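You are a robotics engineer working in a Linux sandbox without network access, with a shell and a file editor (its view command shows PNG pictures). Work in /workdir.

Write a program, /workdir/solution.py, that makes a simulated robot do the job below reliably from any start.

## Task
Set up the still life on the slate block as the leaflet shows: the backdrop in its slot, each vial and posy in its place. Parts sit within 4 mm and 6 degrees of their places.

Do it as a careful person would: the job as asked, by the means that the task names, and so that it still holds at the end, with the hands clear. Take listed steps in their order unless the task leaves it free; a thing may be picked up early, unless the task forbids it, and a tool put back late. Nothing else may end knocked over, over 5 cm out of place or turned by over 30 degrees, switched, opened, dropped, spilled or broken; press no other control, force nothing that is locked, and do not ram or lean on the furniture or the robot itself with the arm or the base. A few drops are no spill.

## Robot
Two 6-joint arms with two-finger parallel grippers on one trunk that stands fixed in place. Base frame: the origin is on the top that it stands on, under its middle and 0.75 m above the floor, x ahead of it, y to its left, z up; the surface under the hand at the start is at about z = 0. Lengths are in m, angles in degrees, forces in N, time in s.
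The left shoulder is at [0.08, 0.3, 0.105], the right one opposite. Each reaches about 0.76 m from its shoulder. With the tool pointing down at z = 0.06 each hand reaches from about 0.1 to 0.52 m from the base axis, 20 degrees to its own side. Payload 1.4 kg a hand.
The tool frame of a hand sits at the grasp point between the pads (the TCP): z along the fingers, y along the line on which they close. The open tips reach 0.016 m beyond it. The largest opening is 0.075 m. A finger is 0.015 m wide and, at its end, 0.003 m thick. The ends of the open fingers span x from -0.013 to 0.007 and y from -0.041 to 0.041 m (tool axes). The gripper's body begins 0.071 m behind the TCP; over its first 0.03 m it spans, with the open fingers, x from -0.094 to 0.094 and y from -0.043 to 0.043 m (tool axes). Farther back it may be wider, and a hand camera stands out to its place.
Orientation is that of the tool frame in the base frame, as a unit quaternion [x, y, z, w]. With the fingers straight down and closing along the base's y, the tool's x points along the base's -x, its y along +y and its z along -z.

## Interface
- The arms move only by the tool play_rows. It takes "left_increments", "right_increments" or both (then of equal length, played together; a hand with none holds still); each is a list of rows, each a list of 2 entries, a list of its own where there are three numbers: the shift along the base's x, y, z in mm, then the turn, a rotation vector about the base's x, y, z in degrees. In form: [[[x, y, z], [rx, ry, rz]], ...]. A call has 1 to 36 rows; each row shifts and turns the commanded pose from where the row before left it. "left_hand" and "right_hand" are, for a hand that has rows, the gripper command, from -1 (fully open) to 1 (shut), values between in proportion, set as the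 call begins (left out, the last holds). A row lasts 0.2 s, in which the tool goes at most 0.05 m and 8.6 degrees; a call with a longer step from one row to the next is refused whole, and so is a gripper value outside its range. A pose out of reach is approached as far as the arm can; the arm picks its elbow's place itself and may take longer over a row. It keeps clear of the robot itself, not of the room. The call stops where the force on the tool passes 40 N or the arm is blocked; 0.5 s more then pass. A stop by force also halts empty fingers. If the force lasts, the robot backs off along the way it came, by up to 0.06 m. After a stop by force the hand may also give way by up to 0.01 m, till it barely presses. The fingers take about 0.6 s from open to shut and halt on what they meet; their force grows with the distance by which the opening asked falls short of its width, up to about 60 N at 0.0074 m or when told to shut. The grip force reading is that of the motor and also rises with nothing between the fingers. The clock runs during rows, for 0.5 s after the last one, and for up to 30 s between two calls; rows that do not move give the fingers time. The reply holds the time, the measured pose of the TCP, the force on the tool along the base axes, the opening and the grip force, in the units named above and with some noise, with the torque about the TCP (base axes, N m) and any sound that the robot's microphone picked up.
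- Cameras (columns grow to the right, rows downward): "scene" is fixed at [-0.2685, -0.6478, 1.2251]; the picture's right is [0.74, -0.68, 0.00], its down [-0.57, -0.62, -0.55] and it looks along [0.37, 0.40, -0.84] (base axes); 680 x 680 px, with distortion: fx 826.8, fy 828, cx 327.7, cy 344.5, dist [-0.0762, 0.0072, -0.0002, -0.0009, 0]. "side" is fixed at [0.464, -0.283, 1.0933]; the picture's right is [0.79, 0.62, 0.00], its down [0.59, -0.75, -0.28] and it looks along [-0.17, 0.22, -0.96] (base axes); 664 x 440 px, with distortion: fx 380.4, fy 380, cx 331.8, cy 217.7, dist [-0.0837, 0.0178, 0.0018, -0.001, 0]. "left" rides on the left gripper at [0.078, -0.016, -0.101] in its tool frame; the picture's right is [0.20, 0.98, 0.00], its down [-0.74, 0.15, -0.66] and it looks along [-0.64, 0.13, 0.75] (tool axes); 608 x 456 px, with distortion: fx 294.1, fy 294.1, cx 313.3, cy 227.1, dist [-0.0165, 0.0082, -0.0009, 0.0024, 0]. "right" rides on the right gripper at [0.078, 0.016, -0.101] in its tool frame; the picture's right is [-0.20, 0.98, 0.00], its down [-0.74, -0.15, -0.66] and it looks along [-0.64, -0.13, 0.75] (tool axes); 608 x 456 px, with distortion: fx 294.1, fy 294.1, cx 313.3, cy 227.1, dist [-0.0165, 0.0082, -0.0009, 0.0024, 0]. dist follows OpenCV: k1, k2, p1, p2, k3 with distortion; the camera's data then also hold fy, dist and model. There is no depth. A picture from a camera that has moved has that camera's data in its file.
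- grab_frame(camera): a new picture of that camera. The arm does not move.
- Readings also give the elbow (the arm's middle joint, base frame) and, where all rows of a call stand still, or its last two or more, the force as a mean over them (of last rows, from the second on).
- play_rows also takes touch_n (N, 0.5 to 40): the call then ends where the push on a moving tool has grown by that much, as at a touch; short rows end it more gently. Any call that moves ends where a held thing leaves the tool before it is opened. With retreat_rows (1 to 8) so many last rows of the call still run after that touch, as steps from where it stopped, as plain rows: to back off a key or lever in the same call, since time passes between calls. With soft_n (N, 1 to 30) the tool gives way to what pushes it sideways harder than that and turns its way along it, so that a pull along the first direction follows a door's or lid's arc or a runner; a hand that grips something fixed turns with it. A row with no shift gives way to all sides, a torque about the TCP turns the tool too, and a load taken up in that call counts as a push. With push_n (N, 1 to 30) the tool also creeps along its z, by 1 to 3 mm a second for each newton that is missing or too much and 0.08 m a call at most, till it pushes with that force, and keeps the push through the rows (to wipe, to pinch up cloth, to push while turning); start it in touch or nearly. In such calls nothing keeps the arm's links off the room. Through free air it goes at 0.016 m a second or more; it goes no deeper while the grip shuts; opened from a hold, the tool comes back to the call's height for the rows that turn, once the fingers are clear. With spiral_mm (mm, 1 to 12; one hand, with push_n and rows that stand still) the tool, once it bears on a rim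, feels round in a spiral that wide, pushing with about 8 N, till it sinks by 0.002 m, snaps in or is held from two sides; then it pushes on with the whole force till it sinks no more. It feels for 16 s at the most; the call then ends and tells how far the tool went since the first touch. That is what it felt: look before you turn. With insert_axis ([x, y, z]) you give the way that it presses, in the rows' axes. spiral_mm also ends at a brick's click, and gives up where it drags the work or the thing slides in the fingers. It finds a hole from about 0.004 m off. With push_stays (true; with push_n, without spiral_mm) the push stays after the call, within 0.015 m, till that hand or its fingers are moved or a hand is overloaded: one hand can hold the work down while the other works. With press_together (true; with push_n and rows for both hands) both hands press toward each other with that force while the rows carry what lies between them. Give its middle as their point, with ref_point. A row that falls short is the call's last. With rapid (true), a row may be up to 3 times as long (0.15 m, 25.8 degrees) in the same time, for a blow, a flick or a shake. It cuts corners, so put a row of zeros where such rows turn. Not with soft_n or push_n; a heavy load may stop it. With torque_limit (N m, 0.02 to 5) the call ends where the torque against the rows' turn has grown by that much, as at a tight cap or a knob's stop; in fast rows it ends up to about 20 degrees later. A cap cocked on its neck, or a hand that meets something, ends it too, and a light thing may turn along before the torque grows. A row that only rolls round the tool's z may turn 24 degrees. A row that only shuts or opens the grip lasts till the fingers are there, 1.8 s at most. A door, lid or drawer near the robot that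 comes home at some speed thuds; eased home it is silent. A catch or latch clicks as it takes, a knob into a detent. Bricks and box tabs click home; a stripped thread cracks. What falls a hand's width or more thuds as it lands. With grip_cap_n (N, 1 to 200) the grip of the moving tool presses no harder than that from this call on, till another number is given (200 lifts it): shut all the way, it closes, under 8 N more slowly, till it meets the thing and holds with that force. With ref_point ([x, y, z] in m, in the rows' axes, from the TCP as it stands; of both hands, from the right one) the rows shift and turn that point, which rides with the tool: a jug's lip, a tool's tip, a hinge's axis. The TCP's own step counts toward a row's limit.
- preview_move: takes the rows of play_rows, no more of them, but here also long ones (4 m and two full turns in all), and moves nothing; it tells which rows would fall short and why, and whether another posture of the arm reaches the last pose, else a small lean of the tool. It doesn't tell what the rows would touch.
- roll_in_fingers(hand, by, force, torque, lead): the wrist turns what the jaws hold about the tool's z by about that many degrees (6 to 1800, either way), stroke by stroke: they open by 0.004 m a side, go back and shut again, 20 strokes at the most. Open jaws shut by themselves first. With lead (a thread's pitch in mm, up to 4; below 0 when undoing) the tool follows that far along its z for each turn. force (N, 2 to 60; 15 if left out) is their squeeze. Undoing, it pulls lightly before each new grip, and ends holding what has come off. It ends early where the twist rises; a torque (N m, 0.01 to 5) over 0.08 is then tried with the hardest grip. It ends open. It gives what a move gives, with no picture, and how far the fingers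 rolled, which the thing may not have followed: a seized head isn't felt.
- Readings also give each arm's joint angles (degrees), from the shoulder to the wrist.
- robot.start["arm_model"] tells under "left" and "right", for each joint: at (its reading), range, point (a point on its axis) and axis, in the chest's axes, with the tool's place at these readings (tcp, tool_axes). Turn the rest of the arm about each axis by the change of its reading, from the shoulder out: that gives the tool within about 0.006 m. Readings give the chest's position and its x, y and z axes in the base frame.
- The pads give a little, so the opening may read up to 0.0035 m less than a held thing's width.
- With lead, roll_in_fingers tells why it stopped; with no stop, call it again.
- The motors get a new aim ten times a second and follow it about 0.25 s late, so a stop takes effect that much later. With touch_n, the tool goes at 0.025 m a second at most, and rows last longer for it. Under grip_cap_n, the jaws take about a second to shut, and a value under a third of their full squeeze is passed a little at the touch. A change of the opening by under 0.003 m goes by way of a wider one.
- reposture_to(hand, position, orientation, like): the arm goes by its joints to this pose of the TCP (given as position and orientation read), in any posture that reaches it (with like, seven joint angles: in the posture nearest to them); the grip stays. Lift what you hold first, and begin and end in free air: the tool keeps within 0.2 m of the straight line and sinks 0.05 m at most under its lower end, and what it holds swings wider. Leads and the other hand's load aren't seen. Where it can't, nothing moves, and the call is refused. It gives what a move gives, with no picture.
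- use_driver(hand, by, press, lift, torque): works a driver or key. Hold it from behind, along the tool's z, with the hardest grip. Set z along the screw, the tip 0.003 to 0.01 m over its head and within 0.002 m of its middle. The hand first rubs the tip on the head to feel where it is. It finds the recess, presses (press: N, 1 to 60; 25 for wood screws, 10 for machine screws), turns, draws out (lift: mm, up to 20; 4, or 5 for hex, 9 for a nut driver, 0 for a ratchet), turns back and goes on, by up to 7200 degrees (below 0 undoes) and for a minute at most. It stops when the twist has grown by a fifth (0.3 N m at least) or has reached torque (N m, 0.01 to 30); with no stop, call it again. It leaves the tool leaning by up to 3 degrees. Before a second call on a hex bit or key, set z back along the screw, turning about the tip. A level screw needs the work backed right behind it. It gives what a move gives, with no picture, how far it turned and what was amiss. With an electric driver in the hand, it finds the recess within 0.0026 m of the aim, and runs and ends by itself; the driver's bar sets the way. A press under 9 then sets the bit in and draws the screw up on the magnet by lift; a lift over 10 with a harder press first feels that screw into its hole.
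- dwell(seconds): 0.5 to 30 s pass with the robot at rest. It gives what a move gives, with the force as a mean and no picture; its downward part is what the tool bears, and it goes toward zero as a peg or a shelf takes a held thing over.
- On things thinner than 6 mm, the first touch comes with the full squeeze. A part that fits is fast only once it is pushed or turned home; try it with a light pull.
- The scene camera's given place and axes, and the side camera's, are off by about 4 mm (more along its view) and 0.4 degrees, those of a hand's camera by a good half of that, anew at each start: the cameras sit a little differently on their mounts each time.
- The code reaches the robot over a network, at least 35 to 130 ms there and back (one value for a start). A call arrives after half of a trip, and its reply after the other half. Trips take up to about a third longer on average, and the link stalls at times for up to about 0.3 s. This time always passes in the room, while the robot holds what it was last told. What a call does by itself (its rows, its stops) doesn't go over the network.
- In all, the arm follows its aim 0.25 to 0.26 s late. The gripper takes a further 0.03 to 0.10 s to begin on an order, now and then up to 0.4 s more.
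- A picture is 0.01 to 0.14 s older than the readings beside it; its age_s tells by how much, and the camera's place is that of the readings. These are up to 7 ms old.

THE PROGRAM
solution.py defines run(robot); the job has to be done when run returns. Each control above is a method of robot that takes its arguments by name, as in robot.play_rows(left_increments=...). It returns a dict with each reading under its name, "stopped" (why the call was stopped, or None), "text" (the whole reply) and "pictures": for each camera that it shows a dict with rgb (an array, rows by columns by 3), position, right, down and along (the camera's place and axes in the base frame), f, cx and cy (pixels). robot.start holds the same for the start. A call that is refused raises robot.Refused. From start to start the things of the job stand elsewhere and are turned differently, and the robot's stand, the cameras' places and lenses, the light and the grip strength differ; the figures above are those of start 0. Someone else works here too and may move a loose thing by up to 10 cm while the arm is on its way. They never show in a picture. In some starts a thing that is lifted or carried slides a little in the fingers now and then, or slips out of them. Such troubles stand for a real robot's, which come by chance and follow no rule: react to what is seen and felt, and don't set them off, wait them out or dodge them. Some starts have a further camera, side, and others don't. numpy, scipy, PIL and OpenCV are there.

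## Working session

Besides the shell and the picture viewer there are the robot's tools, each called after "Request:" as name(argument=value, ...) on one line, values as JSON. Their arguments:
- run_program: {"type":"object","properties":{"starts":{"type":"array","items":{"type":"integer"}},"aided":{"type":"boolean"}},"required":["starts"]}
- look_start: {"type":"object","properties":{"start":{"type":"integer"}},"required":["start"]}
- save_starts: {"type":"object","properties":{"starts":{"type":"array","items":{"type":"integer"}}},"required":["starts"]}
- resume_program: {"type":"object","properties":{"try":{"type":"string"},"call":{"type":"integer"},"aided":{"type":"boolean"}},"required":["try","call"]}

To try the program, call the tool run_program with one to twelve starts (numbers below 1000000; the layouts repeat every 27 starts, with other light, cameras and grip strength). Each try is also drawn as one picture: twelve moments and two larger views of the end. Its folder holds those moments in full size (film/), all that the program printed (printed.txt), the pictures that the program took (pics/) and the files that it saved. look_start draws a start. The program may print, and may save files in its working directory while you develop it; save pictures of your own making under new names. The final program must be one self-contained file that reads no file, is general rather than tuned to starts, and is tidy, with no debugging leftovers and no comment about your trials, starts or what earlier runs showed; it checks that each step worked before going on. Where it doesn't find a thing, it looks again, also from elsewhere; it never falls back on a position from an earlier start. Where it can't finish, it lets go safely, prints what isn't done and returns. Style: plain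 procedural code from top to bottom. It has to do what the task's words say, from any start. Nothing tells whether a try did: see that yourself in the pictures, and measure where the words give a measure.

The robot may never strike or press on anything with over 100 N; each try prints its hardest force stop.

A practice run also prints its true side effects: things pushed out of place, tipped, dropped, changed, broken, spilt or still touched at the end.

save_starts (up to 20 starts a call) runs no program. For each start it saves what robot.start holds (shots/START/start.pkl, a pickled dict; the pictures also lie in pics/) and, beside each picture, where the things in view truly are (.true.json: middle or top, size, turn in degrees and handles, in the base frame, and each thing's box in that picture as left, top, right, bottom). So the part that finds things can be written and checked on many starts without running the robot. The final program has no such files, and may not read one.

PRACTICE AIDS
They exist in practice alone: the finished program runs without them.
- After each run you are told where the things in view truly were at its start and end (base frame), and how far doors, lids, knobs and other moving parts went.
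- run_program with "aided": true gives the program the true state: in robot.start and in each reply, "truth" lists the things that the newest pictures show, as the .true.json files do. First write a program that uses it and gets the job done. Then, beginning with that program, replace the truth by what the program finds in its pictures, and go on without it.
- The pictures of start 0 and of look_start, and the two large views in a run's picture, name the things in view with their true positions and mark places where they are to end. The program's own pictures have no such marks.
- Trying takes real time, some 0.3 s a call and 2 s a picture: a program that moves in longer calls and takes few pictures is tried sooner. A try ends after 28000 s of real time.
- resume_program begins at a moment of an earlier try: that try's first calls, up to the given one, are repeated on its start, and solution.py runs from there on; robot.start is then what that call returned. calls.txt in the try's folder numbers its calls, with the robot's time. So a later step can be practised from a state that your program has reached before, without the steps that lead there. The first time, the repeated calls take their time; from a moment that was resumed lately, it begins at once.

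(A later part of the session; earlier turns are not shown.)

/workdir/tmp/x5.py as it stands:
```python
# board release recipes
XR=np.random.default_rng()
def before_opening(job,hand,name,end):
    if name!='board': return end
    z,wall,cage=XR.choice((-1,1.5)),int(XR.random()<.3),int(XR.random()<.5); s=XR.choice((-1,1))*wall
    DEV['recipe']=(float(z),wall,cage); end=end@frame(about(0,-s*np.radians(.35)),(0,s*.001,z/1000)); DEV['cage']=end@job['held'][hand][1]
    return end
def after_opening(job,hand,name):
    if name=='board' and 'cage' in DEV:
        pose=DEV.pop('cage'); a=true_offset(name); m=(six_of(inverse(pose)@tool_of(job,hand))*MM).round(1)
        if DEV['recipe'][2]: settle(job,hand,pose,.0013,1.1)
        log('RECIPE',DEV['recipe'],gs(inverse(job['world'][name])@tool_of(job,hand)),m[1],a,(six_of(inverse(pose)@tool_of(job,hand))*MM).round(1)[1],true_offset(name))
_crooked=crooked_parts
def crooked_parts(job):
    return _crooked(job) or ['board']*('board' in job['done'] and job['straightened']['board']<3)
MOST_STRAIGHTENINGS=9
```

```bash
cd /workdir && for s in 0 1 4 6 11 14 26; do echo == $s; grep -h -E "RECIPE|REVIEW (board|pink|yellow)" runs/014_start$s/dev.txt | cut -d']' -f2- | sed 's/  */ /g; s/ tilt [0-9]*//g; s/REVIEW //; s/RECIPE /\nR/' | python3 -c "
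import sys,re
s=sys.stdin.read()
s=re.sub(r'\n board','|B',s); s=re.sub(r'\n (pink|yellow)',r'|\1',s); s=s.replace('[ ','[').replace(' ]',']').replace('\n \n','\n')
print(s.strip())"; done
```

```text
== 0
R(-1.0, 0, 0) (-79,187,60) -0.0 [0.9 -0.2 0.] -0.0 [0.9 -0.2 0.]|B 4 [1. -3.2 -0.] true [0.4 -3. 0.]
R(-1.0, 0, 1) (1,210,60) 0.6 [-0.4 0.1 0.] 0.4 [-0.4 0.1 0.]|B 2 [-0.9 -3.2 1.] true [-1. -2.7 0.]
R(-1.0, 1, 1) (-29,208,69) 0.8 [0.1 2.8 0.] -0.1 [-0.7 2.3 0.]|B 3 [0.4 1.4 -0.3] true [-0.7 2.3 0.]
R(-1.0, 0, 0) (-30,211,80) 0.4 [-0.4 0.1 0.] 0.4 [-0.4 0.1 0.]|B 2 [-2.2 0.3 -2.3] true [-0.4 0.1 0.]|B 2 [0.6 -0.2 1.5] true [-0.4 0.1 0.]|pink 5 [-0.4 1.2 0.5] true [0.3 1.7 2.]|yellow 4 [1. -1.5 0.1] true [0.2 -0.4 2.]|B 2 [1.1 0.1 -0.3] true [-0.4 0.1 0.]|yellow 3 [0.2 -0.9 -0.4] true [0.2 -0.4 2.]|pink 2 [-5.3 -5.2 -0.2] true [0.3 1.7 2.]|B 2 [0.9 -0.1 -0.3] true [-0.4 0.1 0.]|yellow 2 [0.3 -1. 0.1] true [0.2 -0.4 2.]|pink 4 [0.8 1.2 -0.] true [0.3 1.7 2.]
== 1
R(-1.0, 0, 0) (-2,175,41) 0.1 [-1. 0. 0.] 0.1 [-1. 0. 0.]|B 3 [-0.1 -4.9 0.5] true [-1.2 -4.9 0.]
R(1.5, 0, 0) (1,211,50) 0.2 [-0.4 -0.8 0.] 0.2 [-0.4 -0.8 0.]|B 2 [0.2 -2.2 0.3] true [-0.7 -2.2 0.]
R(1.5, 1, 0) (-61,209,70) 0.1 [-1. 0. 0.] 0.1 [-1. 0. 0.]|B 3 [-0.2 0.3 -0.2] true [-1. 0. 0.]
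R(1.5, 0, 1) (0,213,71) -0.7 [-0.2 0.6 0.] -0.2 [-0.4 -0.8 0.]|B 3 [-0.1 -1.5 -0.9] true [-0.7 -2.2 0.]|B 3 [0.5 -3.7 0.3] true [-0.3 -4.4 0.]
R(-1.0, 1, 1) (0,208,60) -0.4 [0.7 -2.4 0.] 0.9 [0.5 -3.8 0.]|B 3 [0.9 -3.6 0.2] true [0.5 -3.8 0.]
R(1.5, 1, 1) (0,211,40) 0.3 [-0.4 -0.8 0.] 0.9 [-0.4 -0.8 0.]|B 2 [0.5 -0.3 -0.] true [-0.4 -0.8 0.]|yellow 3 [-0.8 -0.9 0.1] true [-1.4 -0.4 2.]
== 4
R(-1.0, 0, 1) (-79,139,81) -1.0 [0.1 -0.8 0.] -0.5 [-0.2 -2.2 0.]|B 4 [-0.4 -1.8 0.4] true [-0.2 -2.2 0.]
R(-1.0, 0, 0) (-58,209,70) -0.5 [0.1 -0.8 0.] -0.5 [0.1 -0.8 0.]|B 3 [-0. 0. 0.1] true [-0.4 0.1 0.]
R(-1.0, 0, 0) (29,210,30) 1.1 [0.1 -0.8 0.] 1.1 [0.1 -0.8 0.]|B 2 [0. 0.1 -0.] true [-0.4 0.1 0.]
R(1.5, 0, 0) (0,210,50) 0.2 [-0.4 0.1 0.] 0.2 [-0.4 0.1 0.]|B 2 [-0.3 -0. -0.1] true [-0.4 0.1 0.]
== 6
R(1.5, 0, 1) (77,99,-51) 0.1 [0.8 1.8 0.] 0.4 [0.3 -0.4 0.]|B 3 [0.1 0. 1.2] true [0.3 -0.4 0.]
R(1.5, 1, 0) (0,209,70) -0.5 [1. 0.4 0.] -0.5 [1. 0.4 0.]|B 2 [-0.7 -0.1 0.7] true [0.3 -0.4 0.]
R(1.5, 0, 1) (1,210,30) -0.8 [0.3 -0.4 0.] 0.3 [0.3 -0.4 0.]|B 2 [-0.4 0.1 -0.2] true [0.3 -0.4 0.]
R(-1.0, 1, 0) (0,211,60) -0.7 [0.3 -0.4 0.] -0.7 [0.3 -0.4 0.]|B 3 [1.7 1.9 8.6] true [0.8 1.8 0.]
R(1.5, 0, 1) (-25,218,42) -0.0 [-0.4 0.2 0.] 0.1 [-0.3 -1.2 0.]|B 4 [-0.9 -4.3 0.6] true [-0.6 -4.8 0.]
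R(-1.0, 1, 1) (0,188,30) 0.9 [-0.3 -1.2 0.] 0.1 [0.5 -1.8 0.]|B 3 [-0.6 -4.9 -0.3] true [0.2 -5.4 0.]
R(-1.0, 0, 0) (30,208,40) -0.2 [0.2 1. 0.] -0.2 [0.2 1. 0.]|B 3 [-0.5 1.6 0.5] true [0.8 1.8 0.]|B 3 [0. 2.1 2.] true [0. 2.4 0.]|pink 5 [2.4 1.3 -0.] true [3.6 1. 2.]
== 11
R(1.5, 0, 1) (-59,170,70) -1.0 [1. -0. 0.] -0.2 [1. -1. 0.]|B 2 [0.5 -0.5 0.5] true [1. -0. 0.]
R(-1.0, 0, 0) (-29,211,100) -0.8 [1. -0. 0.] -0.8 [1. -0. 0.]|B 4 [0.5 3.4 0.1] true [1. 4. 0.]
R(1.5, 0, 1) (-30,212,70) 1.4 [0. 1. 0.] -0.7 [0. -1. 0.]|B 4 [-0.2 4.1 0.] true [0. 4. 0.]
R(1.5, 0, 0) (-30,211,90) 0.5 [0. 1. 0.] 0.5 [0. 1. 0.]|B 4 [-0.2 4.8 -0.3] true [0. 5. 0.]
R(1.5, 1, 0) (-30,211,60) 1.2 [0. -0. 0.] 1.2 [0. -0. 0.]|B 4 [-0.3 -0.3 -0.7] true [0. -0. 0.]|B 3 [0.3 -0.3 0.7] true [0. -0. 0.]|yellow 6 [-0.6 0.9 -0.1] true [-0. 1. 2.]|pink 5 [0.7 1.1 0.] true [1. 1. 2.]|B 2 [0.1 -0.2 0.9] true [0. -0. 0.]|yellow 4 [-1.2 0.8 -0.5] true [-1. 1. 2.]|pink 2 [0.1 0.7 -0.] true [1. 1. 2.]
== 14
R(1.5, 0, 1) (-27,189,41) -0.2 [0.9 -0.6 0.] -0.8 [1.3 0.3 0.]|B 3 [1. -1.5 0.4] true [0.6 -1.6 0.]
R(1.5, 1, 1) (0,188,40) 0.2 [0.3 -2.5 0.] 0.4 [0.3 -2.5 0.]|B 2 [0.6 -1.6 0.3] true [0.3 -2.5 0.]
R(-1.0, 0, 1) (0,207,29) -0.1 [0.9 -0.6 0.] -0.1 [1.3 0.3 0.]|B 2 [0.3 4.9 -2.9] true [0.7 4.7 0.]
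R(-1.0, 0, 0) (0,211,50) 0.2 [0.9 -0.6 0.] 0.2 [0.9 -0.6 0.]|B 2 [0.5 0.1 0.1] true [0.9 -0.6 0.]|B 2 [0.7 -1. 2.7] true [0.9 -0.6 0.]|yellow 6 [0.2 -0.1 -0.1] true [0.6 -0. 2.]|pink 2 [-0.2 2.8 0.1] true [-0. 0.9 2.]|B 2 [-0.6 -0.4 1.] true [0.9 -0.6 0.]|yellow 4 [-0.2 -0.8 -0.] true [-0.3 0.3 2.]|pink 2 [-0.1 3.6 -0.2] true [-0. 0.9 2.]|pink 2 [-4.3 8.6 -0.3] true [-1.3 0.3 2.]|pink 4 [-1.3 2.9 0.4] true [-1.3 3.5 2.]|pink 4 [-4. 4.5 0.3] true [-0.7 -1. 2.]|pink 4 [-0.2 2.6 -0.5] true [0. 4.1 2.]|B 2 [-0.4 -0.4 1.] true [0.9 -0.6 0.]|yellow 4 [-0.2 -1. 0.] true [-0.3 0.3 2.]|pink 3 [0.5 -5.5 -0.1] true [0. 4.1 2.]|pink 1 [-0.8 0. -0.1] true [-2.5 2.8 2.]|B 2 [0.5 -0.4 1.4] true [0.9 -0.6 0.]|yellow 4 [0.1 -0.7 -0.1] true [-0.3 0.3 2.]|pink 2 [-1.7 -2.6 -0.] true [-2.5 2.8 2.]|pink 4 [-0.6 2.7 -0.7] true [-0.9 4.4 2.]|B 2 [-0.4 -0.3 1.] true [0.9 -0.6 0.]|yellow 4 [-0. -1.2 -0.] true [-0.3 0.3 2.]|pink 3 [-1.2 -0.1 -0.5] true [-0.9 4.4 2.]
== 26
R(1.5, 0, 0) (-28,209,50) 0.3 [1. -1.5 0.] 0.3 [1. -1.5 0.]|B 4 [0.9 -1.8 0.4] true [1. -1.5 0.]
R(1.5, 1, 0) (0,209,30) -0.2 [0.6 -0.5 0.] -0.2 [0.6 -0.5 0.]|B 2 [0.7 -1.5 0.4] true [1. -1.5 0.]
R(-1.0, 0, 0) (0,210,30) -0.4 [0.6 -0.5 0.] -0.4 [0.6 -0.5 0.]|B 2 [0.9 0.1 0.2] true [0.6 -0.5 0.]
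R(-1.0, 0, 1) (-29,208,80) -0.3 [0.6 -0.5 0.] 0.8 [0.6 -0.5 0.]|B 3 [0.5 2.4 -1.6] true [0.8 1.7 0.]|B 2 [0.4 4.1 0.6] true [1. 3.9 0.]
R(-1.0, 1, 0) (0,210,40) -0.6 [0.6 -0.5 0.] -0.6 [0.6 -0.5 0.]|B 2 [0.2 -1.8 -0.7] true [0.5 -2.8 0.]|yellow 5 [-0.5 -0.8 0.1] true [-0.3 -1.9 2.]|pink 5 [-2.1 3.1 -0.2] true [-2.3 2.7 2.]|pink 5 [-0.7 0.1 -0.7] true [-0.6 0.1 2.]|B 1 [0.4 6.1 -0.5] true [0.9 5.7 0.]|yellow 4 [-1. 0.6 -0.3] true [-0.6 0.2 2.]|pink 4 [-0.9 0.7 -0.4] true [-0.6 0.1 2.]
R(1.5, 0, 0) (-29,210,30) 1.2 [0.7 -0.6 0.] 1.2 [0.7 -0.6 0.]|B 2 [0.7 3.5 0.7] true [1.5 3.8 0.]
R(-1.0, 0, 0) (-28,211,30) 1.9 [0.7 -0.6 0.] 1.9 [0.7 -0.6 0.]|B 2 [0.3 -0. -0.2] true [0.4 0.3 0.]|B 2 [0.4 0.7 -2.] true [0.4 0.3 0.]|yellow 4 [-1.3 1. -0.1] true [-0.6 0.2 2.]|pink 4 [-0.5 -0.4 -0.5] true [-0.3 -0.9 2.]
```

```bash
cd /workdir && ls && wc -l src/*.py dev.py tmp/x5.py && cat src/a_kin.py src/b_cam.py
```

```text
an.py
build.py
dev.py
ed.py
fake.py
pics
runs
shots
solution.py
src
start0
tmp
tools.py
   143 src/a_kin.py
    53 src/b_cam.py
   180 src/c_room.py
   344 src/d_see.py
   275 src/e_plan.py
   226 src/f_move.py
   339 src/g_map.py
   325 src/h_hand.py
   162 src/i_run.py
    59 dev.py
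    16 tmp/x5.py
  2122 total
import itertools

import cv2
import numpy as np
from scipy.linalg import block_diag
from scipy.spatial.transform import Rotation

# ---------------------------------------------------------------- frames

UP = np.array([0.0, 0.0, 1.0])
RANDOM = np.random.default_rng(0)


def unit(v):
    v = np.asarray(v, float)
    return v / (np.linalg.norm(v, axis=-1, keepdims=True) + 1e-12)


def turn(vector):
    return Rotation.from_rotvec(vector).as_matrix()


def turn_vector(matrix):
    return Rotation.from_matrix(matrix).as_rotvec()


def frame(rotation=np.eye(3), position=(0, 0, 0)):
    rotation, position = np.asarray(rotation, float), np.asarray(position, float)
    out = np.zeros(np.broadcast_shapes(rotation.shape[:-2], position.shape[:-1]) + (4, 4))
    out[..., :3, :3], out[..., :3, 3], out[..., 3, 3] = rotation, position, 1
    return out


def flat_frame(x, y, yaw, z=0.0):
    return frame(about(2, yaw), (x, y, z))


def inverse(pose):
    back = np.swapaxes(pose[..., :3, :3], -1, -2)
    return frame(back, -(back @ pose[..., :3, 3:])[..., 0])


def apply(pose, points):
    return np.asarray(points, float) @ pose[:3, :3].T + pose[:3, 3]


def shifted(pose, offset):
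    return frame(pose[..., :3, :3], pose[..., :3, 3] + offset)


def nudge(six):
    """The pose for a shift and a rotation vector (..., 6)."""
    six = np.asarray(six, float)
    return frame(turn(six[..., 3:]), six[..., :3])


def six_of(pose):
    return np.concatenate([pose[..., :3, 3], turn_vector(pose[..., :3, :3])], -1)


def adjoint(pose):
    """Takes a small shift and turn from the pose's own axes to those that it is given in."""
    rotation = pose[:3, :3]
    return np.block([[rotation, np.cross(pose[:3, 3], rotation.T).T], [np.zeros((3, 3)), rotation]])


def about(axis, angle):
    """Rotation matrices about a coordinate axis, for any array of angles."""
    angle = np.asarray(angle, float)
    i, j = (axis + 1) % 3, (axis + 2) % 3
    out = np.zeros(angle.shape + (3, 3))
    out[..., axis, axis] = 1
    out[..., i, i] = out[..., j, j] = np.cos(angle)
    out[..., j, i] = np.sin(angle)
    out[..., i, j] = -out[..., j, i]
    return out


def yaw_of(vector):
    return np.arctan2(vector[1], vector[0])


def wrap(angle):
    return (angle + np.pi) % (2 * np.pi) - np.pi


# ---------------------------------------------------------------- arm kinematics

HANDS = ("left", "right")
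OTHER = {"left": "right", "right": "left"}
FOOT = {"left": np.array([0.06, 0.3, 0.0]), "right": np.array([0.06, -0.3, 0.0])}
JOINT_AXIS = (2, 1, 1, 1, 2, 0)
LINK = np.array([[0.02, 0, 0.105], [0, 0, 0.264], [0.245, 0, 0.06], [0.074, 0, 0], [0, 0, 0], [0.1663, 0, -0.044]])
TOOL_AXES = np.array([[0, 0, 1.0], [0, 1, 0], [-1, 0, 0]])
JOINT_LOW = np.radians([-146, -88, -88, -88, -84, -118])
JOINT_HIGH = np.radians([146, 118, 85, 88, 84, 118])
JOINT_LEVER = np.array([0.45, 0.45, 0.4, 0.3, 0.25, 0.18])
PARKED = {hand: np.radians([0, -35, 8, 70, 0, 0]) for hand in HANDS}
LOOKOUT = np.radians([0, -25, -5, 80, 0, 0])

# How each arm's foot and joints are off from their readings, as far as the pictures have shown it.
STAND = {hand: np.eye(4) for hand in HANDS}
JOINT_OFFSET = {hand: np.zeros(6) for hand in HANDS}


def chain(hand, q):
    """Each link's rotation and origin, and the tool's pose, for joint angles q (..., 6)."""
    q = np.asarray(q, float)
    rotation, point = STAND[hand][:3, :3], apply(STAND[hand], FOOT[hand]) + np.zeros(q.shape[:-1] + (3,))
    rotations, points = [], []
    for k in range(6):
        rotation = rotation @ about(JOINT_AXIS[k], q[..., k])
        rotations.append(rotation)
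        points.append(point)
        point = point + rotation @ LINK[k]
    return rotations, points, frame(rotation @ TOOL_AXES, point)


def tool_pose(hand, q):
    return chain(hand, q)[2]


def joints_for(hand, pose):
    """Joint angles for tool poses (..., 4, 4) and the room left to the nearest limit (below 0: out of reach)."""
    pose = inverse(STAND[hand]) @ pose
    flange = pose[..., :3, :3] @ TOOL_AXES.T
    wrist = pose[..., :3, 3] - flange @ LINK[5] - FOOT[hand]
    q1 = np.arctan2(wrist[..., 1], wrist[..., 0])
    local = about(2, -q1) @ flange
    pitch = np.arctan2(-local[..., 2, 0], local[..., 0, 0])
    q5 = np.arcsin(np.clip(local[..., 1, 0], -1, 1))
    q6 = np.arctan2(-local[..., 1, 2], local[..., 1, 1])
    out = np.hypot(wrist[..., 0], wrist[..., 1]) - LINK[0, 0] - LINK[3, 0] * np.cos(pitch)
    high = wrist[..., 2] - LINK[0, 2] + LINK[3, 0] * np.sin(pitch)
    upper, fore = LINK[1, 2], np.linalg.norm(LINK[2])
    cosine = (out ** 2 + high ** 2 - upper ** 2 - fore ** 2) / (2 * upper * fore)
    bend = np.arccos(np.clip(cosine, -1, 1))
    q2 = np.arctan2(out, high) - np.arctan2(fore * np.sin(bend), upper + fore * np.cos(bend))
    q3 = bend - np.arctan2(LINK[2, 0], LINK[2, 2])
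    q = np.stack([q1, q2, q3, wrap(pitch - q2 - q3), q5, q6], -1)
    low, high = JOINT_LOW + np.maximum(JOINT_OFFSET[hand], 0), JOINT_HIGH + np.minimum(JOINT_OFFSET[hand], 0)
    room = np.minimum(np.minimum(q - low, high - q).min(-1), (bend - 0.3) / 3)
    return q, room
from a_kin import *
# ---------------------------------------------------------------- cameras

MOUNT = {"left": nudge([0.0782, -0.0162, -0.101, -0.5996, -0.4877, 1.3039]),
         "right": nudge([0.0782, 0.0162, -0.101, -0.515, -0.6322, 1.69])}
VIEW_NUMBERS = itertools.count()


def make_view(name, picture):
    axes = np.array([picture["right"], picture["down"], picture["along"]], float).T
    return {"name": name, "number": next(VIEW_NUMBERS), "rgb": np.array(picture["rgb"], np.uint8),
            "f": np.array([picture["f"], picture.get("fy", picture["f"])], float),
            "c": np.array([picture["cx"], picture["cy"]], float),
            "dist": np.array(picture.get("dist", np.zeros(5)), float),
            "read": frame(turn(turn_vector(axes)), picture["position"]),
            "pose": frame(turn(turn_vector(axes)), picture["position"])}


def pixels(view, local):
    """Pixels of points given in the camera's frame; far outside the picture for what it cannot see."""
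    depth = np.maximum(local[..., 2], 1e-6)
    x, y = np.clip(local[..., 0] / depth, -20, 20), np.clip(local[..., 1] / depth, -20, 20)
    k1, k2, p1, p2, k3 = view["dist"].tolist()
    (fx, fy), (cx, cy) = view["f"].tolist(), view["c"].tolist()
    r2 = np.minimum(x * x + y * y, 2.5)
    gain = 1 + r2 * (k1 + r2 * (k2 + r2 * k3)) + 2 * (p1 * y + p2 * x)
    return np.stack([(x * gain + p2 * r2) * fx + cx, (y * gain + p1 * r2) * fy + cy], -1)


def project(view, points):
    return pixels(view, apply(inverse(view["pose"]), points))


def rays(view, uv):
    """Unit rays through pixels, in the camera's frame."""
    matrix = np.array([[view["f"][0], 0, view["c"][0]], [0, view["f"][1], view["c"][1]], [0, 0, 1]])
    flat = cv2.undistortPoints(np.asarray(uv, float).reshape(-1, 1, 2), matrix, view["dist"])[:, 0]
    return unit(np.c_[flat, np.ones(len(flat))])


def on_level(view, uv, z):
    way = rays(view, uv) @ view["pose"][:3, :3].T
    eye = view["pose"][:3, 3]
    return eye + way * ((z - eye[2]) / np.minimum(way[:, 2:], -1e-3))


def sample(image, uv):
    """Bilinear samples of an image at pixels (..., 2); zero outside."""
    flat = np.asarray(uv, np.float32).reshape(-1, 2)
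    grid = np.zeros((-(-max(len(flat), 1) // 512) * 512, 2), np.float32)
    grid[:len(flat)] = flat
    out = cv2.remap(image, grid.reshape(-1, 512, 2), None, cv2.INTER_LINEAR)
    return out.reshape((-1,) + image.shape[2:])[:len(flat)].reshape(np.shape(uv)[:-1] + image.shape[2:])
```

```bash
cd /workdir && cat src/c_room.py src/e_plan.py
```

```text
from a_kin import *
from b_cam import *
# ---------------------------------------------------------------- the parts and their places

BLOCK_HALF = np.array([0.11, 0.043])
BLOCK_TOP, BLOCK_FLOOR = 0.03, 0.008
HOLE_PITCH, HOLE_Y, HOLE_RADIUS = 0.065, -0.018, 0.01012
SLOT_Y, SLOT_HALF = 0.031, np.array([0.0908, 0.0018])
BOARD_HALF, BOARD_HEIGHT, BOARD_THICK = 0.09, 0.22, 0.003
VIAL_RADIUS, BORE_RADIUS = 0.01, 0.0073
VIAL_HEIGHT = {"blue": 0.072, "orange": 0.088, "green": 0.056}
STEM_RADIUS, POSY_RESTING, POSY_SLOPE = 0.0055, 0.014, 0.085
TABLE_HALF = np.array([0.6, 0.4])

# The leaflet, seen with the backdrop behind: from the left, yellow in blue, teal in orange, pink in green.
COLUMN = {"blue": -1, "orange": 0, "green": 1, "yellow": -1, "teal": 0, "pink": 1}
VIALS, POSIES = ("blue", "orange", "green"), ("yellow", "teal", "pink")
VIAL_OF = dict(zip(POSIES, VIALS))
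THINGS = ("block", "board") + VIALS + POSIES


def kind_of(name):
    return "vial" if name in VIALS else "posy" if name in POSIES else name


def title_of(name):
    return f"{name} {kind_of(name)}" if name in COLUMN else name


def middle_of(name):
    return UP * {"board": BOARD_HEIGHT / 2, "block": BLOCK_TOP, "posy": 0.105}.get(kind_of(name), VIAL_HEIGHT.get(name, 0) / 2)


def place_of(name, block):
    """Where a part's frame (at its foot, z along it) is to end."""
    if name == "board":
        return block @ frame(position=(0, SLOT_Y, BLOCK_FLOOR))
    return block @ frame(position=(COLUMN[name] * HOLE_PITCH, HOLE_Y, BLOCK_FLOOR + 0.003 * (name in POSIES)))


def holder_of(board):
    return flat_frame(*board[:2, 3], yaw_of(board[:3, 0]))


def mouth_height(name):
    return BLOCK_FLOOR + VIAL_HEIGHT[VIAL_OF[name]] if name in POSIES else BLOCK_TOP


def lying(pose, height, back, slope=0.0):
    """The frame of a long part that lies along a level pose's x, with its foot so far back."""
    return pose @ frame(about(1, np.pi / 2 - slope), (0, 0, height)) @ frame(position=(0, 0, -back))


def on_table(table, points, margin=0.0):
    return (abs(apply(inverse(table), points)[..., :2]) < TABLE_HALF - margin).all(-1)


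# ---------------------------------------------------------------- room for the arm

FINGER_BALLS = 0.001 * np.array([(x, y, z, r) for z, y, r, row in (
    (13, 1.5, 3.5, (0,)), (6, 2, 3.5, (1, -5)), (-2, 2.5, 4, (1, -5, -11)), (-11, 3.5, 5, (0, -10, -20)),
    (-21, 6.5, 7.5, (-2, -15, -28)), (-34, 10, 10.5, (-5, -22, -40)), (-50, 12, 13, (-7, -30, -55)),
    (-61, 12, 13, (-60, -81)), (-72, 11, 13, (-8, -44, -80))) for x in row])
PALM_BALLS = 0.001 * np.array(
    [(x, y, -78, 13) for x in (-8, -26, -44, -62, -80) for y in (-31, 31)]
    + [(x, y, -78, 13) for x in (-8, -80) for y in (-10, 10)]
    + [(-76, y, -100, 17) for y in (-9, 9)] + [(-12, y, -92, 12) for y in (-26, 0, 26)]
    + [(-44, 0, z, 31) for z in (-100, -122, -144, -166)]
    + [(x, 0, -118, 14) for x in (0, 20, 40, 60)])
ARM_BALLS = ((1, [(0, 0, 0.16, 0.04), (0, 0, 0.21, 0.04)]),
             (2, [(0, 0, 0, 0.055)] + [(x, 0, 0.06, 0.036) for x in (0.04, 0.08, 0.12, 0.16, 0.2)]),
             (3, [(0, 0, 0, 0.044), (0.03, 0, 0.01, 0.036), (0.072, 0, 0.055, 0.035), (0.072, 0, 0.08, 0.036)]))


def slab(pose, centre, half, rounding=0.0):
    """An obstacle: a box grown by a radius."""
    pose = pose @ frame(position=centre)
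    span = np.abs(pose[:3, :3]) @ half + rounding
    return pose[:3, :3], pose[:3, 3], np.asarray(half, float), rounding, span


def rod(a, b, radius):
    along = unit(np.subtract(b, a))
    side = unit(np.cross(along, [0.36, 0.8, 0.48]))
    pose = frame(np.array([side, np.cross(along, side), along]).T, np.add(a, b) / 2)
    return slab(pose, (0, 0, 0), (0, 0, np.linalg.norm(np.subtract(b, a)) / 2), radius)


def grown(solid, by):
    return (*solid[:3], solid[3] + by, solid[4] + by)


def solids(name, pose):
    kind = kind_of(name)
    if kind == "vial":
        return [slab(pose, (0, 0, VIAL_HEIGHT[name] / 2), (0.004, 0.004, VIAL_HEIGHT[name] / 2 - 0.005), 0.006)]
    if kind == "posy":
        return [slab(pose, (0, 0, 0.075), (0, 0, 0.07), 0.008), slab(pose, (0, 0, 0.175), (0, 0, 0.02), 0.027)]
    if kind == "leaflet":
        return [slab(pose @ frame(about(0, -0.505), (0, -0.023, 0.1325)), (0, 0.02, 0), (0.21, 0.02, 0.151), 0.004),
                slab(pose, (0, 0.05, 0.07), (0.21, 0.047, 0.07), 0.004)]
    if kind == "table":
        return [slab(pose, (0, 0.91, 1), (2, 0.5, 1.5)), slab(pose, (1.25, 0, 1), (0.5, 2, 1.5)),
                slab(pose, (-1.18, 0, 0), (0.5, 0.5, 0.28))]
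    centre, half = {"unseen": ((1, 0, 0), (1, 2, 0.24)),
                    "block": ((0, 0, 0.015), (0.11, 0.043, 0.015)), "board": ((0, 0, 0.11), (0.09, 0.002, 0.11)),
                    "holder": ((0, 0, 0.013), (0.04, 0.03, 0.013)), "rest": ((0, 0, 0.007), (0.012, 0.1, 0.0075))}[kind]
    return [slab(pose, centre, half)]


def part_balls(name):
    """Balls that cover a carried part, in its own frame."""
    if name in VIALS:
        return np.array([(0, 0, z, 0.011) for z in np.linspace(0.009, VIAL_HEIGHT[name] - 0.009, 6)])
    if name in POSIES:
        return np.array([(0, 0, z, 0.007) for z in np.arange(0.005, 0.135, 0.012)]
                        + [(0, 0, z, 0.023) for z in (0.155, 0.173, 0.191)])
    return np.array([(x, 0, z, 0.004) for x in np.linspace(-0.087, 0.087, 11) for z in np.linspace(0.003, 0.217, 12)
                     if abs(x) > 0.08 or z < 0.01 or z > 0.21 or abs(abs(x) - 0.035) < 0.005])


def body_solids(hand, other_q, berth=0.0):
    """The arms' feet, and with an extra berth the trunk and the other arm."""
    rotations, points, tool = chain(OTHER[hand], other_q)
    feet = [rod((0, 0, 0), (0, 0, 0.06), 0.057), rod(FOOT[hand], FOOT[hand] + [0, 0, 0.1], 0.06),
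            *[slab(np.eye(4), foot, (0.037, 0.1, 0.066), 0.005) for foot in FOOT.values()]]
    trunk = [rod((-0.01, 0, 0.11), (-0.161, 0, 0.544), 0.03), rod((-0.161, 0, 0.56), (-0.113, 0, 0.669), 0.08)]
    arm = [rod(points[0], points[1], 0.06), rod(points[1], points[2], 0.056),
           rod(points[2] + rotations[2] @ [0.03, 0, 0.06], points[3], 0.046),
           rod(points[4], points[4] + rotations[3] @ [0, 0, 0.08], 0.04),
           rod(points[3], apply(tool, (-0.044, 0, -0.1)), 0.046),
           slab(tool, (-0.044, 0, -0.07), (0.046, 0.06, 0.03), 0.004),
           slab(tool, (-0.02, 0, -0.014), (0.024, 0.045, 0.028), 0.004),
           rod(apply(tool, (0, 0, -0.12)), apply(tool, (0.083, 0, -0.107)), 0.034)]
    return feet + [grown(solid, berth / 2) for solid in trunk] + [grown(solid, berth) for solid in arm]


def arm_balls(hand, q, width, load):
    rotations, points, tool = chain(hand, q)
    finger = FINGER_BALLS + [0, width / 2, 0, 0]
    camera = np.r_[apply(MOUNT[hand], (0, 0, -0.007)), 0.02]
    balls = np.vstack([finger, finger * [1, -1, 1, 1], PALM_BALLS, camera, load])
    centres = [balls[:, :3] @ np.swapaxes(tool[:, :3, :3], 1, 2) + tool[:, None, :3, 3]]
    radii = [balls[:, 3]]
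    for k, link in ARM_BALLS:
        link = np.array(link)
        centres.append(link[:, :3] @ np.swapaxes(rotations[k], 1, 2) + points[k][:, None])
        radii.append(link[:, 3])
    return np.concatenate(centres, 1), np.concatenate(radii), len(balls), points


def gap_to_rod(centres, a, b):
    along, offset = (b - a)[:, None], centres - a[:, None]
    share = np.clip((offset * along).sum(-1) / (along * along).sum(-1), 0, 1)
    return np.linalg.norm(offset - share[..., None] * along, axis=-1)


def clearance(hand, q, obstacles, width, load=np.zeros((0, 4)), limit=0.04):
    """For each posture, the least gap between the arm with its load and the room, up to a limit."""
    q = np.atleast_2d(q)
    if len(q) > 500:
        return np.concatenate([clearance(hand, some, obstacles, width, load, limit) for some in np.array_split(q, 2)])
    centres, radii, in_hand, points = arm_balls(hand, q, width, load)
    gaps = np.minimum(centres[..., 2] - radii + 0.008 * (radii < 0.0036), limit)
    some = np.r_[0:in_hand - len(load):3, in_hand - len(load) - 1:in_hand]
    own = (gap_to_rod(centres[:, some], points[1], points[2]) - radii[some] - 0.045).min(1)
    some = np.r_[in_hand - len(load) - 1:in_hand]
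    own = np.minimum(own, (gap_to_rod(centres[:, some], centres[:, in_hand + 3], points[3]) - radii[some] - 0.035).min(1))
    own = np.minimum(own, np.einsum("ni,ni->n", points[4] - points[0], unit((points[1] - points[0]) @ STAND[hand][:3, :3] * [1, 1, 0])) - 0.05)
    flat, flat_gaps = centres.reshape(-1, 3), gaps.reshape(-1)
    x, y, z = np.ascontiguousarray(flat.T, np.float32)
    reach = np.tile(radii + limit, len(centres)).astype(np.float32)
    for rotation, centre, half, rounding, span in obstacles:
        (cx, cy, cz), (sx, sy, sz) = centre.tolist(), span.tolist()
        near = np.flatnonzero(np.maximum(np.maximum(abs(x - cx) - sx, abs(y - cy) - sy), abs(z - cz) - sz) < reach)
        if len(near):
            beyond = np.maximum(np.abs((flat[near] - centre) @ rotation) - half, 0)
            gap = np.sqrt(np.einsum("ij,ij->i", beyond, beyond)) - rounding - reach[near] + limit
            flat_gaps[near] = np.minimum(flat_gaps[near], gap)
    return np.minimum(flat_gaps.reshape(gaps.shape).min(1), own)
from c_room import *
# ---------------------------------------------------------------- grips and ways

OPENING = {"board": 0.026, "vial": 0.042, "posy": 0.032}
LETTING_GO = {"board": 0.02, "vial": 0.034, "posy": 0.024}
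THICKNESS = {"board": BOARD_THICK, "vial": 2 * VIAL_RADIUS, "posy": 2 * STEM_RADIUS}
ROOMY, TIGHT, HOVER = 0.014, 0.003, 0.01
BOARD_TWISTS = np.radians([0, 6, -6, 12, -12, 17, -17])  # where no grip is square to it, the board turns into the fingers
NO_LOAD = np.zeros((0, 4))


def obstacles_for(job, hand, without=(), berth=0.0):
    return body_solids(hand, job["q"][OTHER[hand]], berth) + [
        solid for name, pose in job["world"].items() if name not in without for solid in solids(name, pose)]


def gap_to_part(name, grips, balls):
    centres = balls[:, :3] @ np.swapaxes(grips[..., :3, :3], -1, -2) + grips[..., None, :3, 3]
    return np.min([(np.linalg.norm(np.maximum(abs(centres - centre) - half, 0), axis=-1) - rounding - balls[:, 3]).min(-1)
                   for _, centre, half, rounding, _ in solids(name, np.eye(4))], 0)


def exits_of(name, grips):
    """For each grip, three shifts in the part's frame that free the open fingers, and which of them are of use."""
    back = -grips[:, :3, 2]
    ways = np.stack([back, UP + 0 * back, unit(back * [1, 1, 0] + [1e-6, 0, 0])], 1)
    lengths = np.arange(0.02, 0.125, 0.01)
    moved = shifted(grips[:, None, None], ways[:, :, None] * lengths[:, None])
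    free = gap_to_part(name, moved, FINGER_BALLS) > 0.014
    unhindered = np.minimum(gap_to_part(name, moved, PALM_BALLS),
                            gap_to_part(name, moved, FINGER_BALLS + [0, OPENING[kind_of(name)] / 2, 0, 0])) > 0
    usable = (free & np.logical_and.accumulate(unhindered, -1)).any(-1)
    return ways * lengths[free.argmax(-1)][..., None], usable


def grips_of(name):
    """The tool's poses in a part's frame that hold it, and how much less each is liked."""
    kind = kind_of(name)
    if kind == "board":
        options = [(x, z, lean, 0, 0.01 * abs(x)) for x in (-0.08, -0.06, -0.03, 0, 0.03, 0.06, 0.08)
                   for z in (0.06, 0.1, 0.14, 0.17, 0.19, 0.21) for lean in range(-110, 111, 10)]
    elif kind == "vial":
        top = VIAL_HEIGHT[name]
        options = [(0, z, lean, 0, 0.03 * z + 0.003 * (abs(lean) < 20)) for z in (top - 0.012, max(0.038, top - 0.034))
                   for lean in (-90, -75, -60, -45, -30, -15, 0, 15, 30, 45, 60)]
    else:
        options = [(0, z, lean, back, 0.03 * (0.104 - z) + 0.3 * back) for z in (0.06, 0.08, 0.104) for back in (0, 0.007)
                   for lean in (-120, -95, -80, -68, -58, -50, -42, 45, 55, 64, 72, 82, 100, 125)]
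    x, z, lean, back, dislike = np.array(options).T
    grips = frame(about(1, -np.radians(lean)) @ np.diag([-1.0, 1, -1]), np.c_[x, 0 * x, z])
    grips = grips @ frame(position=np.c_[0.003 * (kind == "vial") + 0 * x, 0 * x, -back])
    camera = [0.083, 0, -0.107, 0.018]
    fingers = FINGER_BALLS + [0, THICKNESS[kind] / 2, 0, 0]
    usable = (gap_to_part(name, grips, np.vstack([PALM_BALLS, camera])) > 0.003) & (gap_to_part(name, grips, fingers) > -0.007)
    return grips[usable], dislike[usable]


def ways_in(name, grips):
    """The ways by which a held part can enter its place: poses relative to the seated part, the deepest first."""
    if name not in POSIES:
        return [(frame(position=np.outer((0, BLOCK_TOP - BLOCK_FLOOR + HOVER), UP))[:, None], 0.0)]
    full = VIAL_HEIGHT[VIAL_OF[name]] - 0.003
    deep = np.clip(grips[:, 2, 3] - 0.026, 0.03, full)
    ways = []
    for depth, lean, dislike in ((deep, 0, 0), (0.034, 0, 0.002), (0.034, -10, 0.004), (0.034, 10, 0.004)):
        depths = np.array([depth + 0 * deep, 0.014 + 0 * deep, -HOVER + 0 * deep])
        leans = np.radians([0.3 * lean, lean, lean])[:, None]
        ways.append((frame(about(1, leans), full * UP) @ frame(position=-depths[..., None] * UP), dislike))
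    return ways


def rate(job, hand, name, pose, grips, placing=False, extra=()):
    """For each grip, the most room that the hand has at a part's pose and on its way to and from there."""
    obstacles = obstacles_for(job, hand, [name]) + list(extra)
    width = (LETTING_GO if placing else OPENING)[kind_of(name)]
    spins = pose @ frame(about(2, np.radians(np.arange(0, 360, 180 if name == "board" else 6))))
    spins = spins[abs(spins[:, 2, 1]) < 0.45]
    exits, usable = exits_of(name, grips)
    best = [{"score": -1.0}] * len(grips)
    for steps, dislike in ways_in(name, grips) if placing else [(np.eye(4)[None, None], 0.0)]:
        parts = np.broadcast_to(spins[None, :, None] @ steps[:, None], (len(steps), len(spins), len(grips), 4, 4))
        if not placing:
            parts = np.concatenate([parts, shifted(parts, 0.028 * UP)])
        q, room = joints_for(hand, parts @ grips)
        wanted = np.array([choice["score"] for choice in best]) < ROOMY - dislike
        spin, grip = np.nonzero((room.min(0) > 0) & wanted)
        if not len(grip):
            continue
        score = room_score(hand, q[:, spin, grip], room[:, spin, grip], obstacles, width)
        spin, grip, score = spin[score > 0], grip[score > 0], score[score > 0]
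        if not len(grip):
            continue
        away = parts[0, spin, grip][:, None] @ shifted(grips[grip, None], exits[grip] * np.reshape((0.5, 1), (2, 1, 1, 1)))
        scores = room_score(hand, *joints_for(hand, away), obstacles, width)
        scores = np.where(usable[grip], np.minimum(scores, score[:, None]), -1) - [0, 0.001, 0.001]
        scores -= dislike + 0.01 * abs(spins[spin, 2, 1:2]) + 0.001 * (q[0, spin, grip, 4:5] ** 2)
        for g in np.unique(grip):
            k = np.flatnonzero(grip == g)[scores[grip == g].max(1).argmax()]
            if scores[k].max() > best[g]["score"]:
                best[g] = {"score": scores[k].max(), "hand": hand, "grip": grips[g], "parts": parts[:, spin[k], g],
                           "away": away[1, k, scores[k].argmax()]}
    return best


def room_score(hand, q, room, obstacles, width):
    """The least of the gaps and of the joints' room (0.2 m a radian) along the first axis; little gain once roomy."""
    gaps = np.zeros(room.shape)
    if (room > 0).any():
        gaps[room > 0] = clearance(hand, q[room > 0], obstacles, width, limit=0.03)
    least = np.minimum(gaps, 0.2 * room + TIGHT * (room > 0)).min(0)
    return np.minimum(least, 0.016 + 0.2 * least)


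def scores_of(choices):
    return np.array([choice["score"] for choice in choices])


def resting_pose(name, x, y, yaw):
    if name in POSIES:
        return lying(flat_frame(x, y, yaw), POSY_RESTING, 0.105, POSY_SLOPE)
    return flat_frame(x, y, yaw)


def free_spots(job, name, count):
    """Poses on the table where a part can be put down to be taken anew, the roomiest first."""
    poses = np.array([resting_pose(name, *spot) for spot in RANDOM.uniform((0.08, -0.6, -np.pi), (0.52, 0.3, np.pi), (8 * count, 3))])
    centres = part_balls(name)[:, :3] @ np.swapaxes(poses[:, :3, :3], 1, 2) + poses[:, None, :3, 3]
    things = [rod(foot, foot + 0.1 * UP, 0.1) for foot in (FOOT["left"], FOOT["right"], 0 * UP)] + [
        solid for other, pose in job["world"].items() if other != name for solid in solids(other, pose)]
    gaps = np.min([np.linalg.norm(np.maximum(abs((centres - centre) @ rotation) - half, 0), axis=-1).min(1) - rounding
                   for rotation, centre, half, rounding, _ in things], 0)
    gaps[~on_table(job["world"]["table"], centres, 0.07).all(1)] = 0
    order = np.argsort(-np.minimum(gaps, 0.06), kind="stable")
    return poses[order[gaps[order] > 0.03][:count]]


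def plan_transfer(job, name):
    """How to take a part, and where to put it down first if that grip cannot bring it to its place."""
    grips, dislike = grips_of(name)
    for _, grip in job["held"].values():
        grips, dislike = np.concatenate([grip[None], grips]), np.r_[0, dislike]
    dislike = np.tile(dislike, 2)
    goal = place_of(name, job["world"]["block"])
    for twist in BOARD_TWISTS if name == "board" and not job["held"] else (0,):
        twisted = frame(about(2, twist) @ grips[:, :3, :3], grips[:, :3, 3])
        picks = [choice for hand in HANDS for choice in rate(job, hand, name, job["world"][name], twisted)]
        if scores_of(picks).max() > 2 * TIGHT:
            break
    taking = (scores_of(picks) - dislike * 0.5) * RANDOM.uniform(0.85 ** job["mishaps"], 1, len(picks))
    for hand in job["held"]:
        taking = np.where(np.arange(len(picks)) == HANDS.index(hand) * len(grips), ROOMY, -1.0)
    placing = np.concatenate([scores_of(rate(job, hand, name, goal, grips, True)) for hand in HANDS]) - dislike
    direct = np.minimum(taking, placing)
    score, pick, spot = direct.max(), picks[direct.argmax()], None
    hope = min(taking.max(), placing.max(), ROOMY)
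    if score < 0.7 * hope and name == "board":
        for k in np.argsort(-taking * RANDOM.uniform(0.7, 1, len(taking)))[:8]:
            if score < min(0.7 * hope, taking[k]):
                passing = min(taking[k], plan_handover(job, HANDS[k // len(grips)], name, grips[k % len(grips)])["score"])
                if passing > score:
                    score, pick = passing, picks[k]
    elif score < 0.7 * hope:
        useful = (np.maximum(taking, placing) > max(score, 0.4 * hope)).reshape(2, -1)
        for pose in free_spots(job, name, 150):
            between = np.full(useful.shape, -1.0)
            for k, hand in enumerate(HANDS):
                if useful[k].any():
                    between[k, useful[k]] = scores_of(rate(job, hand, name, pose, grips[useful[k]]))
            first, second = np.minimum(taking, between.ravel()), np.minimum(placing, between.ravel())
            if min(first.max(), second.max()) > max(score, 1.25 * direct.max()) + 0.001:
                score, pick, spot = min(first.max(), second.max()), picks[first.argmax()], pose
            if score > 0.85 * hope:
                break
    return score, pick, spot


def next_part(job, names):
    """Which of these parts to set first, so that the tightest of them has the most room."""
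    block, room = job["world"]["block"], {}
    for name in names:
        grips = grips_of(name)[0]
        others = [other for other in names if other != name]
        room[name] = max(scores_of(rate(job, hand, name, job["world"][name], grips)).max() for hand in HANDS)
        for count in range(len(others), -1, -1):
            for earlier in itertools.combinations(others, count):
                extra = [solid for other in earlier for solid in solids(other, place_of(other, block))]
                best = room.get((name, frozenset(others)), -1)
                for hand in HANDS[::-1]:
                    if best < ROOMY:
                        best = max(best, scores_of(rate(job, hand, name, place_of(name, block), grips, True, extra)).max())
                room[name, frozenset(earlier)] = best
    return max(itertools.permutations(names), key=lambda order: sorted(
        np.minimum([room[order[0]]] + [room[name, frozenset(order[:k])] for k, name in enumerate(order)], ROOMY)))[0]


def plan_handover(job, giver, name, grip, any_grip=False):
    """A pose in the air where the other hand can take the board, if possible by a grip that suits its place."""
    taker = OTHER[giver]
    grips, dislike = grips_of(name)
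    parked = dict(job, q=PARKED)
    placing = scores_of(rate(parked, taker, name, place_of(name, job["world"]["block"]), grips, True)) - dislike
    own = scores_of(rate(parked, giver, name, place_of(name, job["world"]["block"]), grips, True)) - dislike
    if any_grip:
        placing = 0.5 * ROOMY - dislike
    elif placing.max() < 0.6 * min(own.max(), ROOMY):
        placing = ROOMY - dislike
    grips, placing = np.concatenate([grips, flat_frame(0, 0, np.pi) @ grips]), np.tile(placing, 2)
    apart = np.linalg.norm(grips[:, :3, 3] - grip[:3, 3], axis=1) > 0.08
    useful = apart & (placing > 0.5 * min(placing[apart].max(), ROOMY))
    grips, placing = grips[useful], placing[useful]
    exits, usable = exits_of(name, grips)
    count, best = 60000, {"score": 0.0}
    which, way = RANDOM.integers(len(grips), size=count), RANDOM.integers(3, size=count)
    yaw, lean, tilt = RANDOM.uniform(-1, 1, (3, count)) * [[np.pi], [0.9], [0.5]]
    poses = frame(about(2, yaw) @ about(0, lean) @ about(1, tilt), RANDOM.uniform((0.15, -0.25, 0.18), (0.5, 0.25, 0.5), (count, 3)))
    poses = poses @ frame(position=-UP * BOARD_HEIGHT / 2)
    giver_exits, giver_usable = exits_of(name, grip[None])
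    leave = giver_exits[0, giver_usable[0].argmax()]
    q_giver, room_giver = joints_for(giver, poses @ shifted(grip, np.outer((0, 1), leave))[:, None])
    q_taker, room_taker = joints_for(taker, poses @ np.stack([grips[which], shifted(grips[which], exits[which, way])]))
    promise = np.minimum(0.1 * np.minimum(room_giver, room_taker).min(0), placing[which]) * usable[which, way]
    promise *= 1 - 0.15 * np.hypot(lean, tilt)
    for k in np.argsort(-promise * RANDOM.uniform(0.6, 1, count))[:400]:
        if promise[k] > best["score"]:
            there = dict(job, q={giver: q_giver[0, k], taker: q_taker[0, k]})
            gap = min(clearance(giver, q_giver[:, k], obstacles_for(there, giver, [name]), OPENING[name]).min(),
                      clearance(taker, q_taker[:, k], obstacles_for(there, taker, [name]), OPENING[name]).min(),
                      clearance(giver, q_giver[0, k], obstacles_for(parked, giver, [name]), 0, load_of(name, grip))[0])
            if min(0.6 * gap, promise[k]) > best["score"]:
                best = {"score": min(0.6 * gap, promise[k]), "hand": taker, "grip": grips[which[k]], "parts": poses[k][None],
                        "away": poses[k] @ shifted(grips[which[k]], exits[which[k], way[k]]), "leave": leave}
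    return best if any_grip or best["score"] > TIGHT else plan_handover(job, giver, name, grip, True)


def load_of(name, grip):
    balls = part_balls(name)
    return np.c_[apply(inverse(grip), balls[:, :3]), balls[:, 3]]


def between(a, b, step):
    return np.linspace(a, b, int(np.linalg.norm((b - a) * JOINT_LEVER) / step) + 2)


def find_way(hand, start, goal, obstacles, width, load, margin):
    """Postures between which the arm moves clear of everything: two random trees, then short cuts."""
    ends = np.array([start, goal])
    at_ends = clearance(hand, ends, obstacles, width, load)

    def reached(a, b):
        line = between(a, b, 0.008)
        needed = (at_ends - 0.002 + 0.12 * np.linalg.norm((line[:, None] - ends) * JOINT_LEVER, axis=2)).min(1)
        bad = np.flatnonzero(clearance(hand, line, obstacles, width, load) < np.minimum(needed, margin))
        return (b, True) if not len(bad) else (line[max(bad[0] - 2, 0)], False)

    trees = [[[start]], [[goal]]]
    for attempt in range(900):
        grown, other = trees[attempt % 2], trees[1 - attempt % 2]
        aim = grown[RANDOM.integers(len(grown))][-1] + RANDOM.normal(size=6) * RANDOM.choice((0.1, 0.3, 0.8)) * (attempt > 0)
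        aim = np.clip(aim, JOINT_LOW + 0.06, JOINT_HIGH - 0.06) if attempt else start
        for tree in (grown, other):
            nearest = tree[np.linalg.norm((np.array([way[-1] for way in tree]) - aim) * JOINT_LEVER, axis=1).argmin()]
            aim, met = reached(nearest[-1], aim)
            tree.append(nearest + [aim])
        if met:
            break
    else:
        return None
    way = trees[0][-1] + trees[1][-1][-2::-1]
    for _ in range(2):
        points = [start] + [q for a, b in zip(way, way[1:]) for q in between(a, b, 0.1)[1:]]
        way, k = [start], 0
        while k < len(points) - 1:
            k = next((j for j in range(len(points) - 1, k + 1, -1) if reached(points[k], points[j])[1]), k + 1)
            way.append(points[k])
    return way
```

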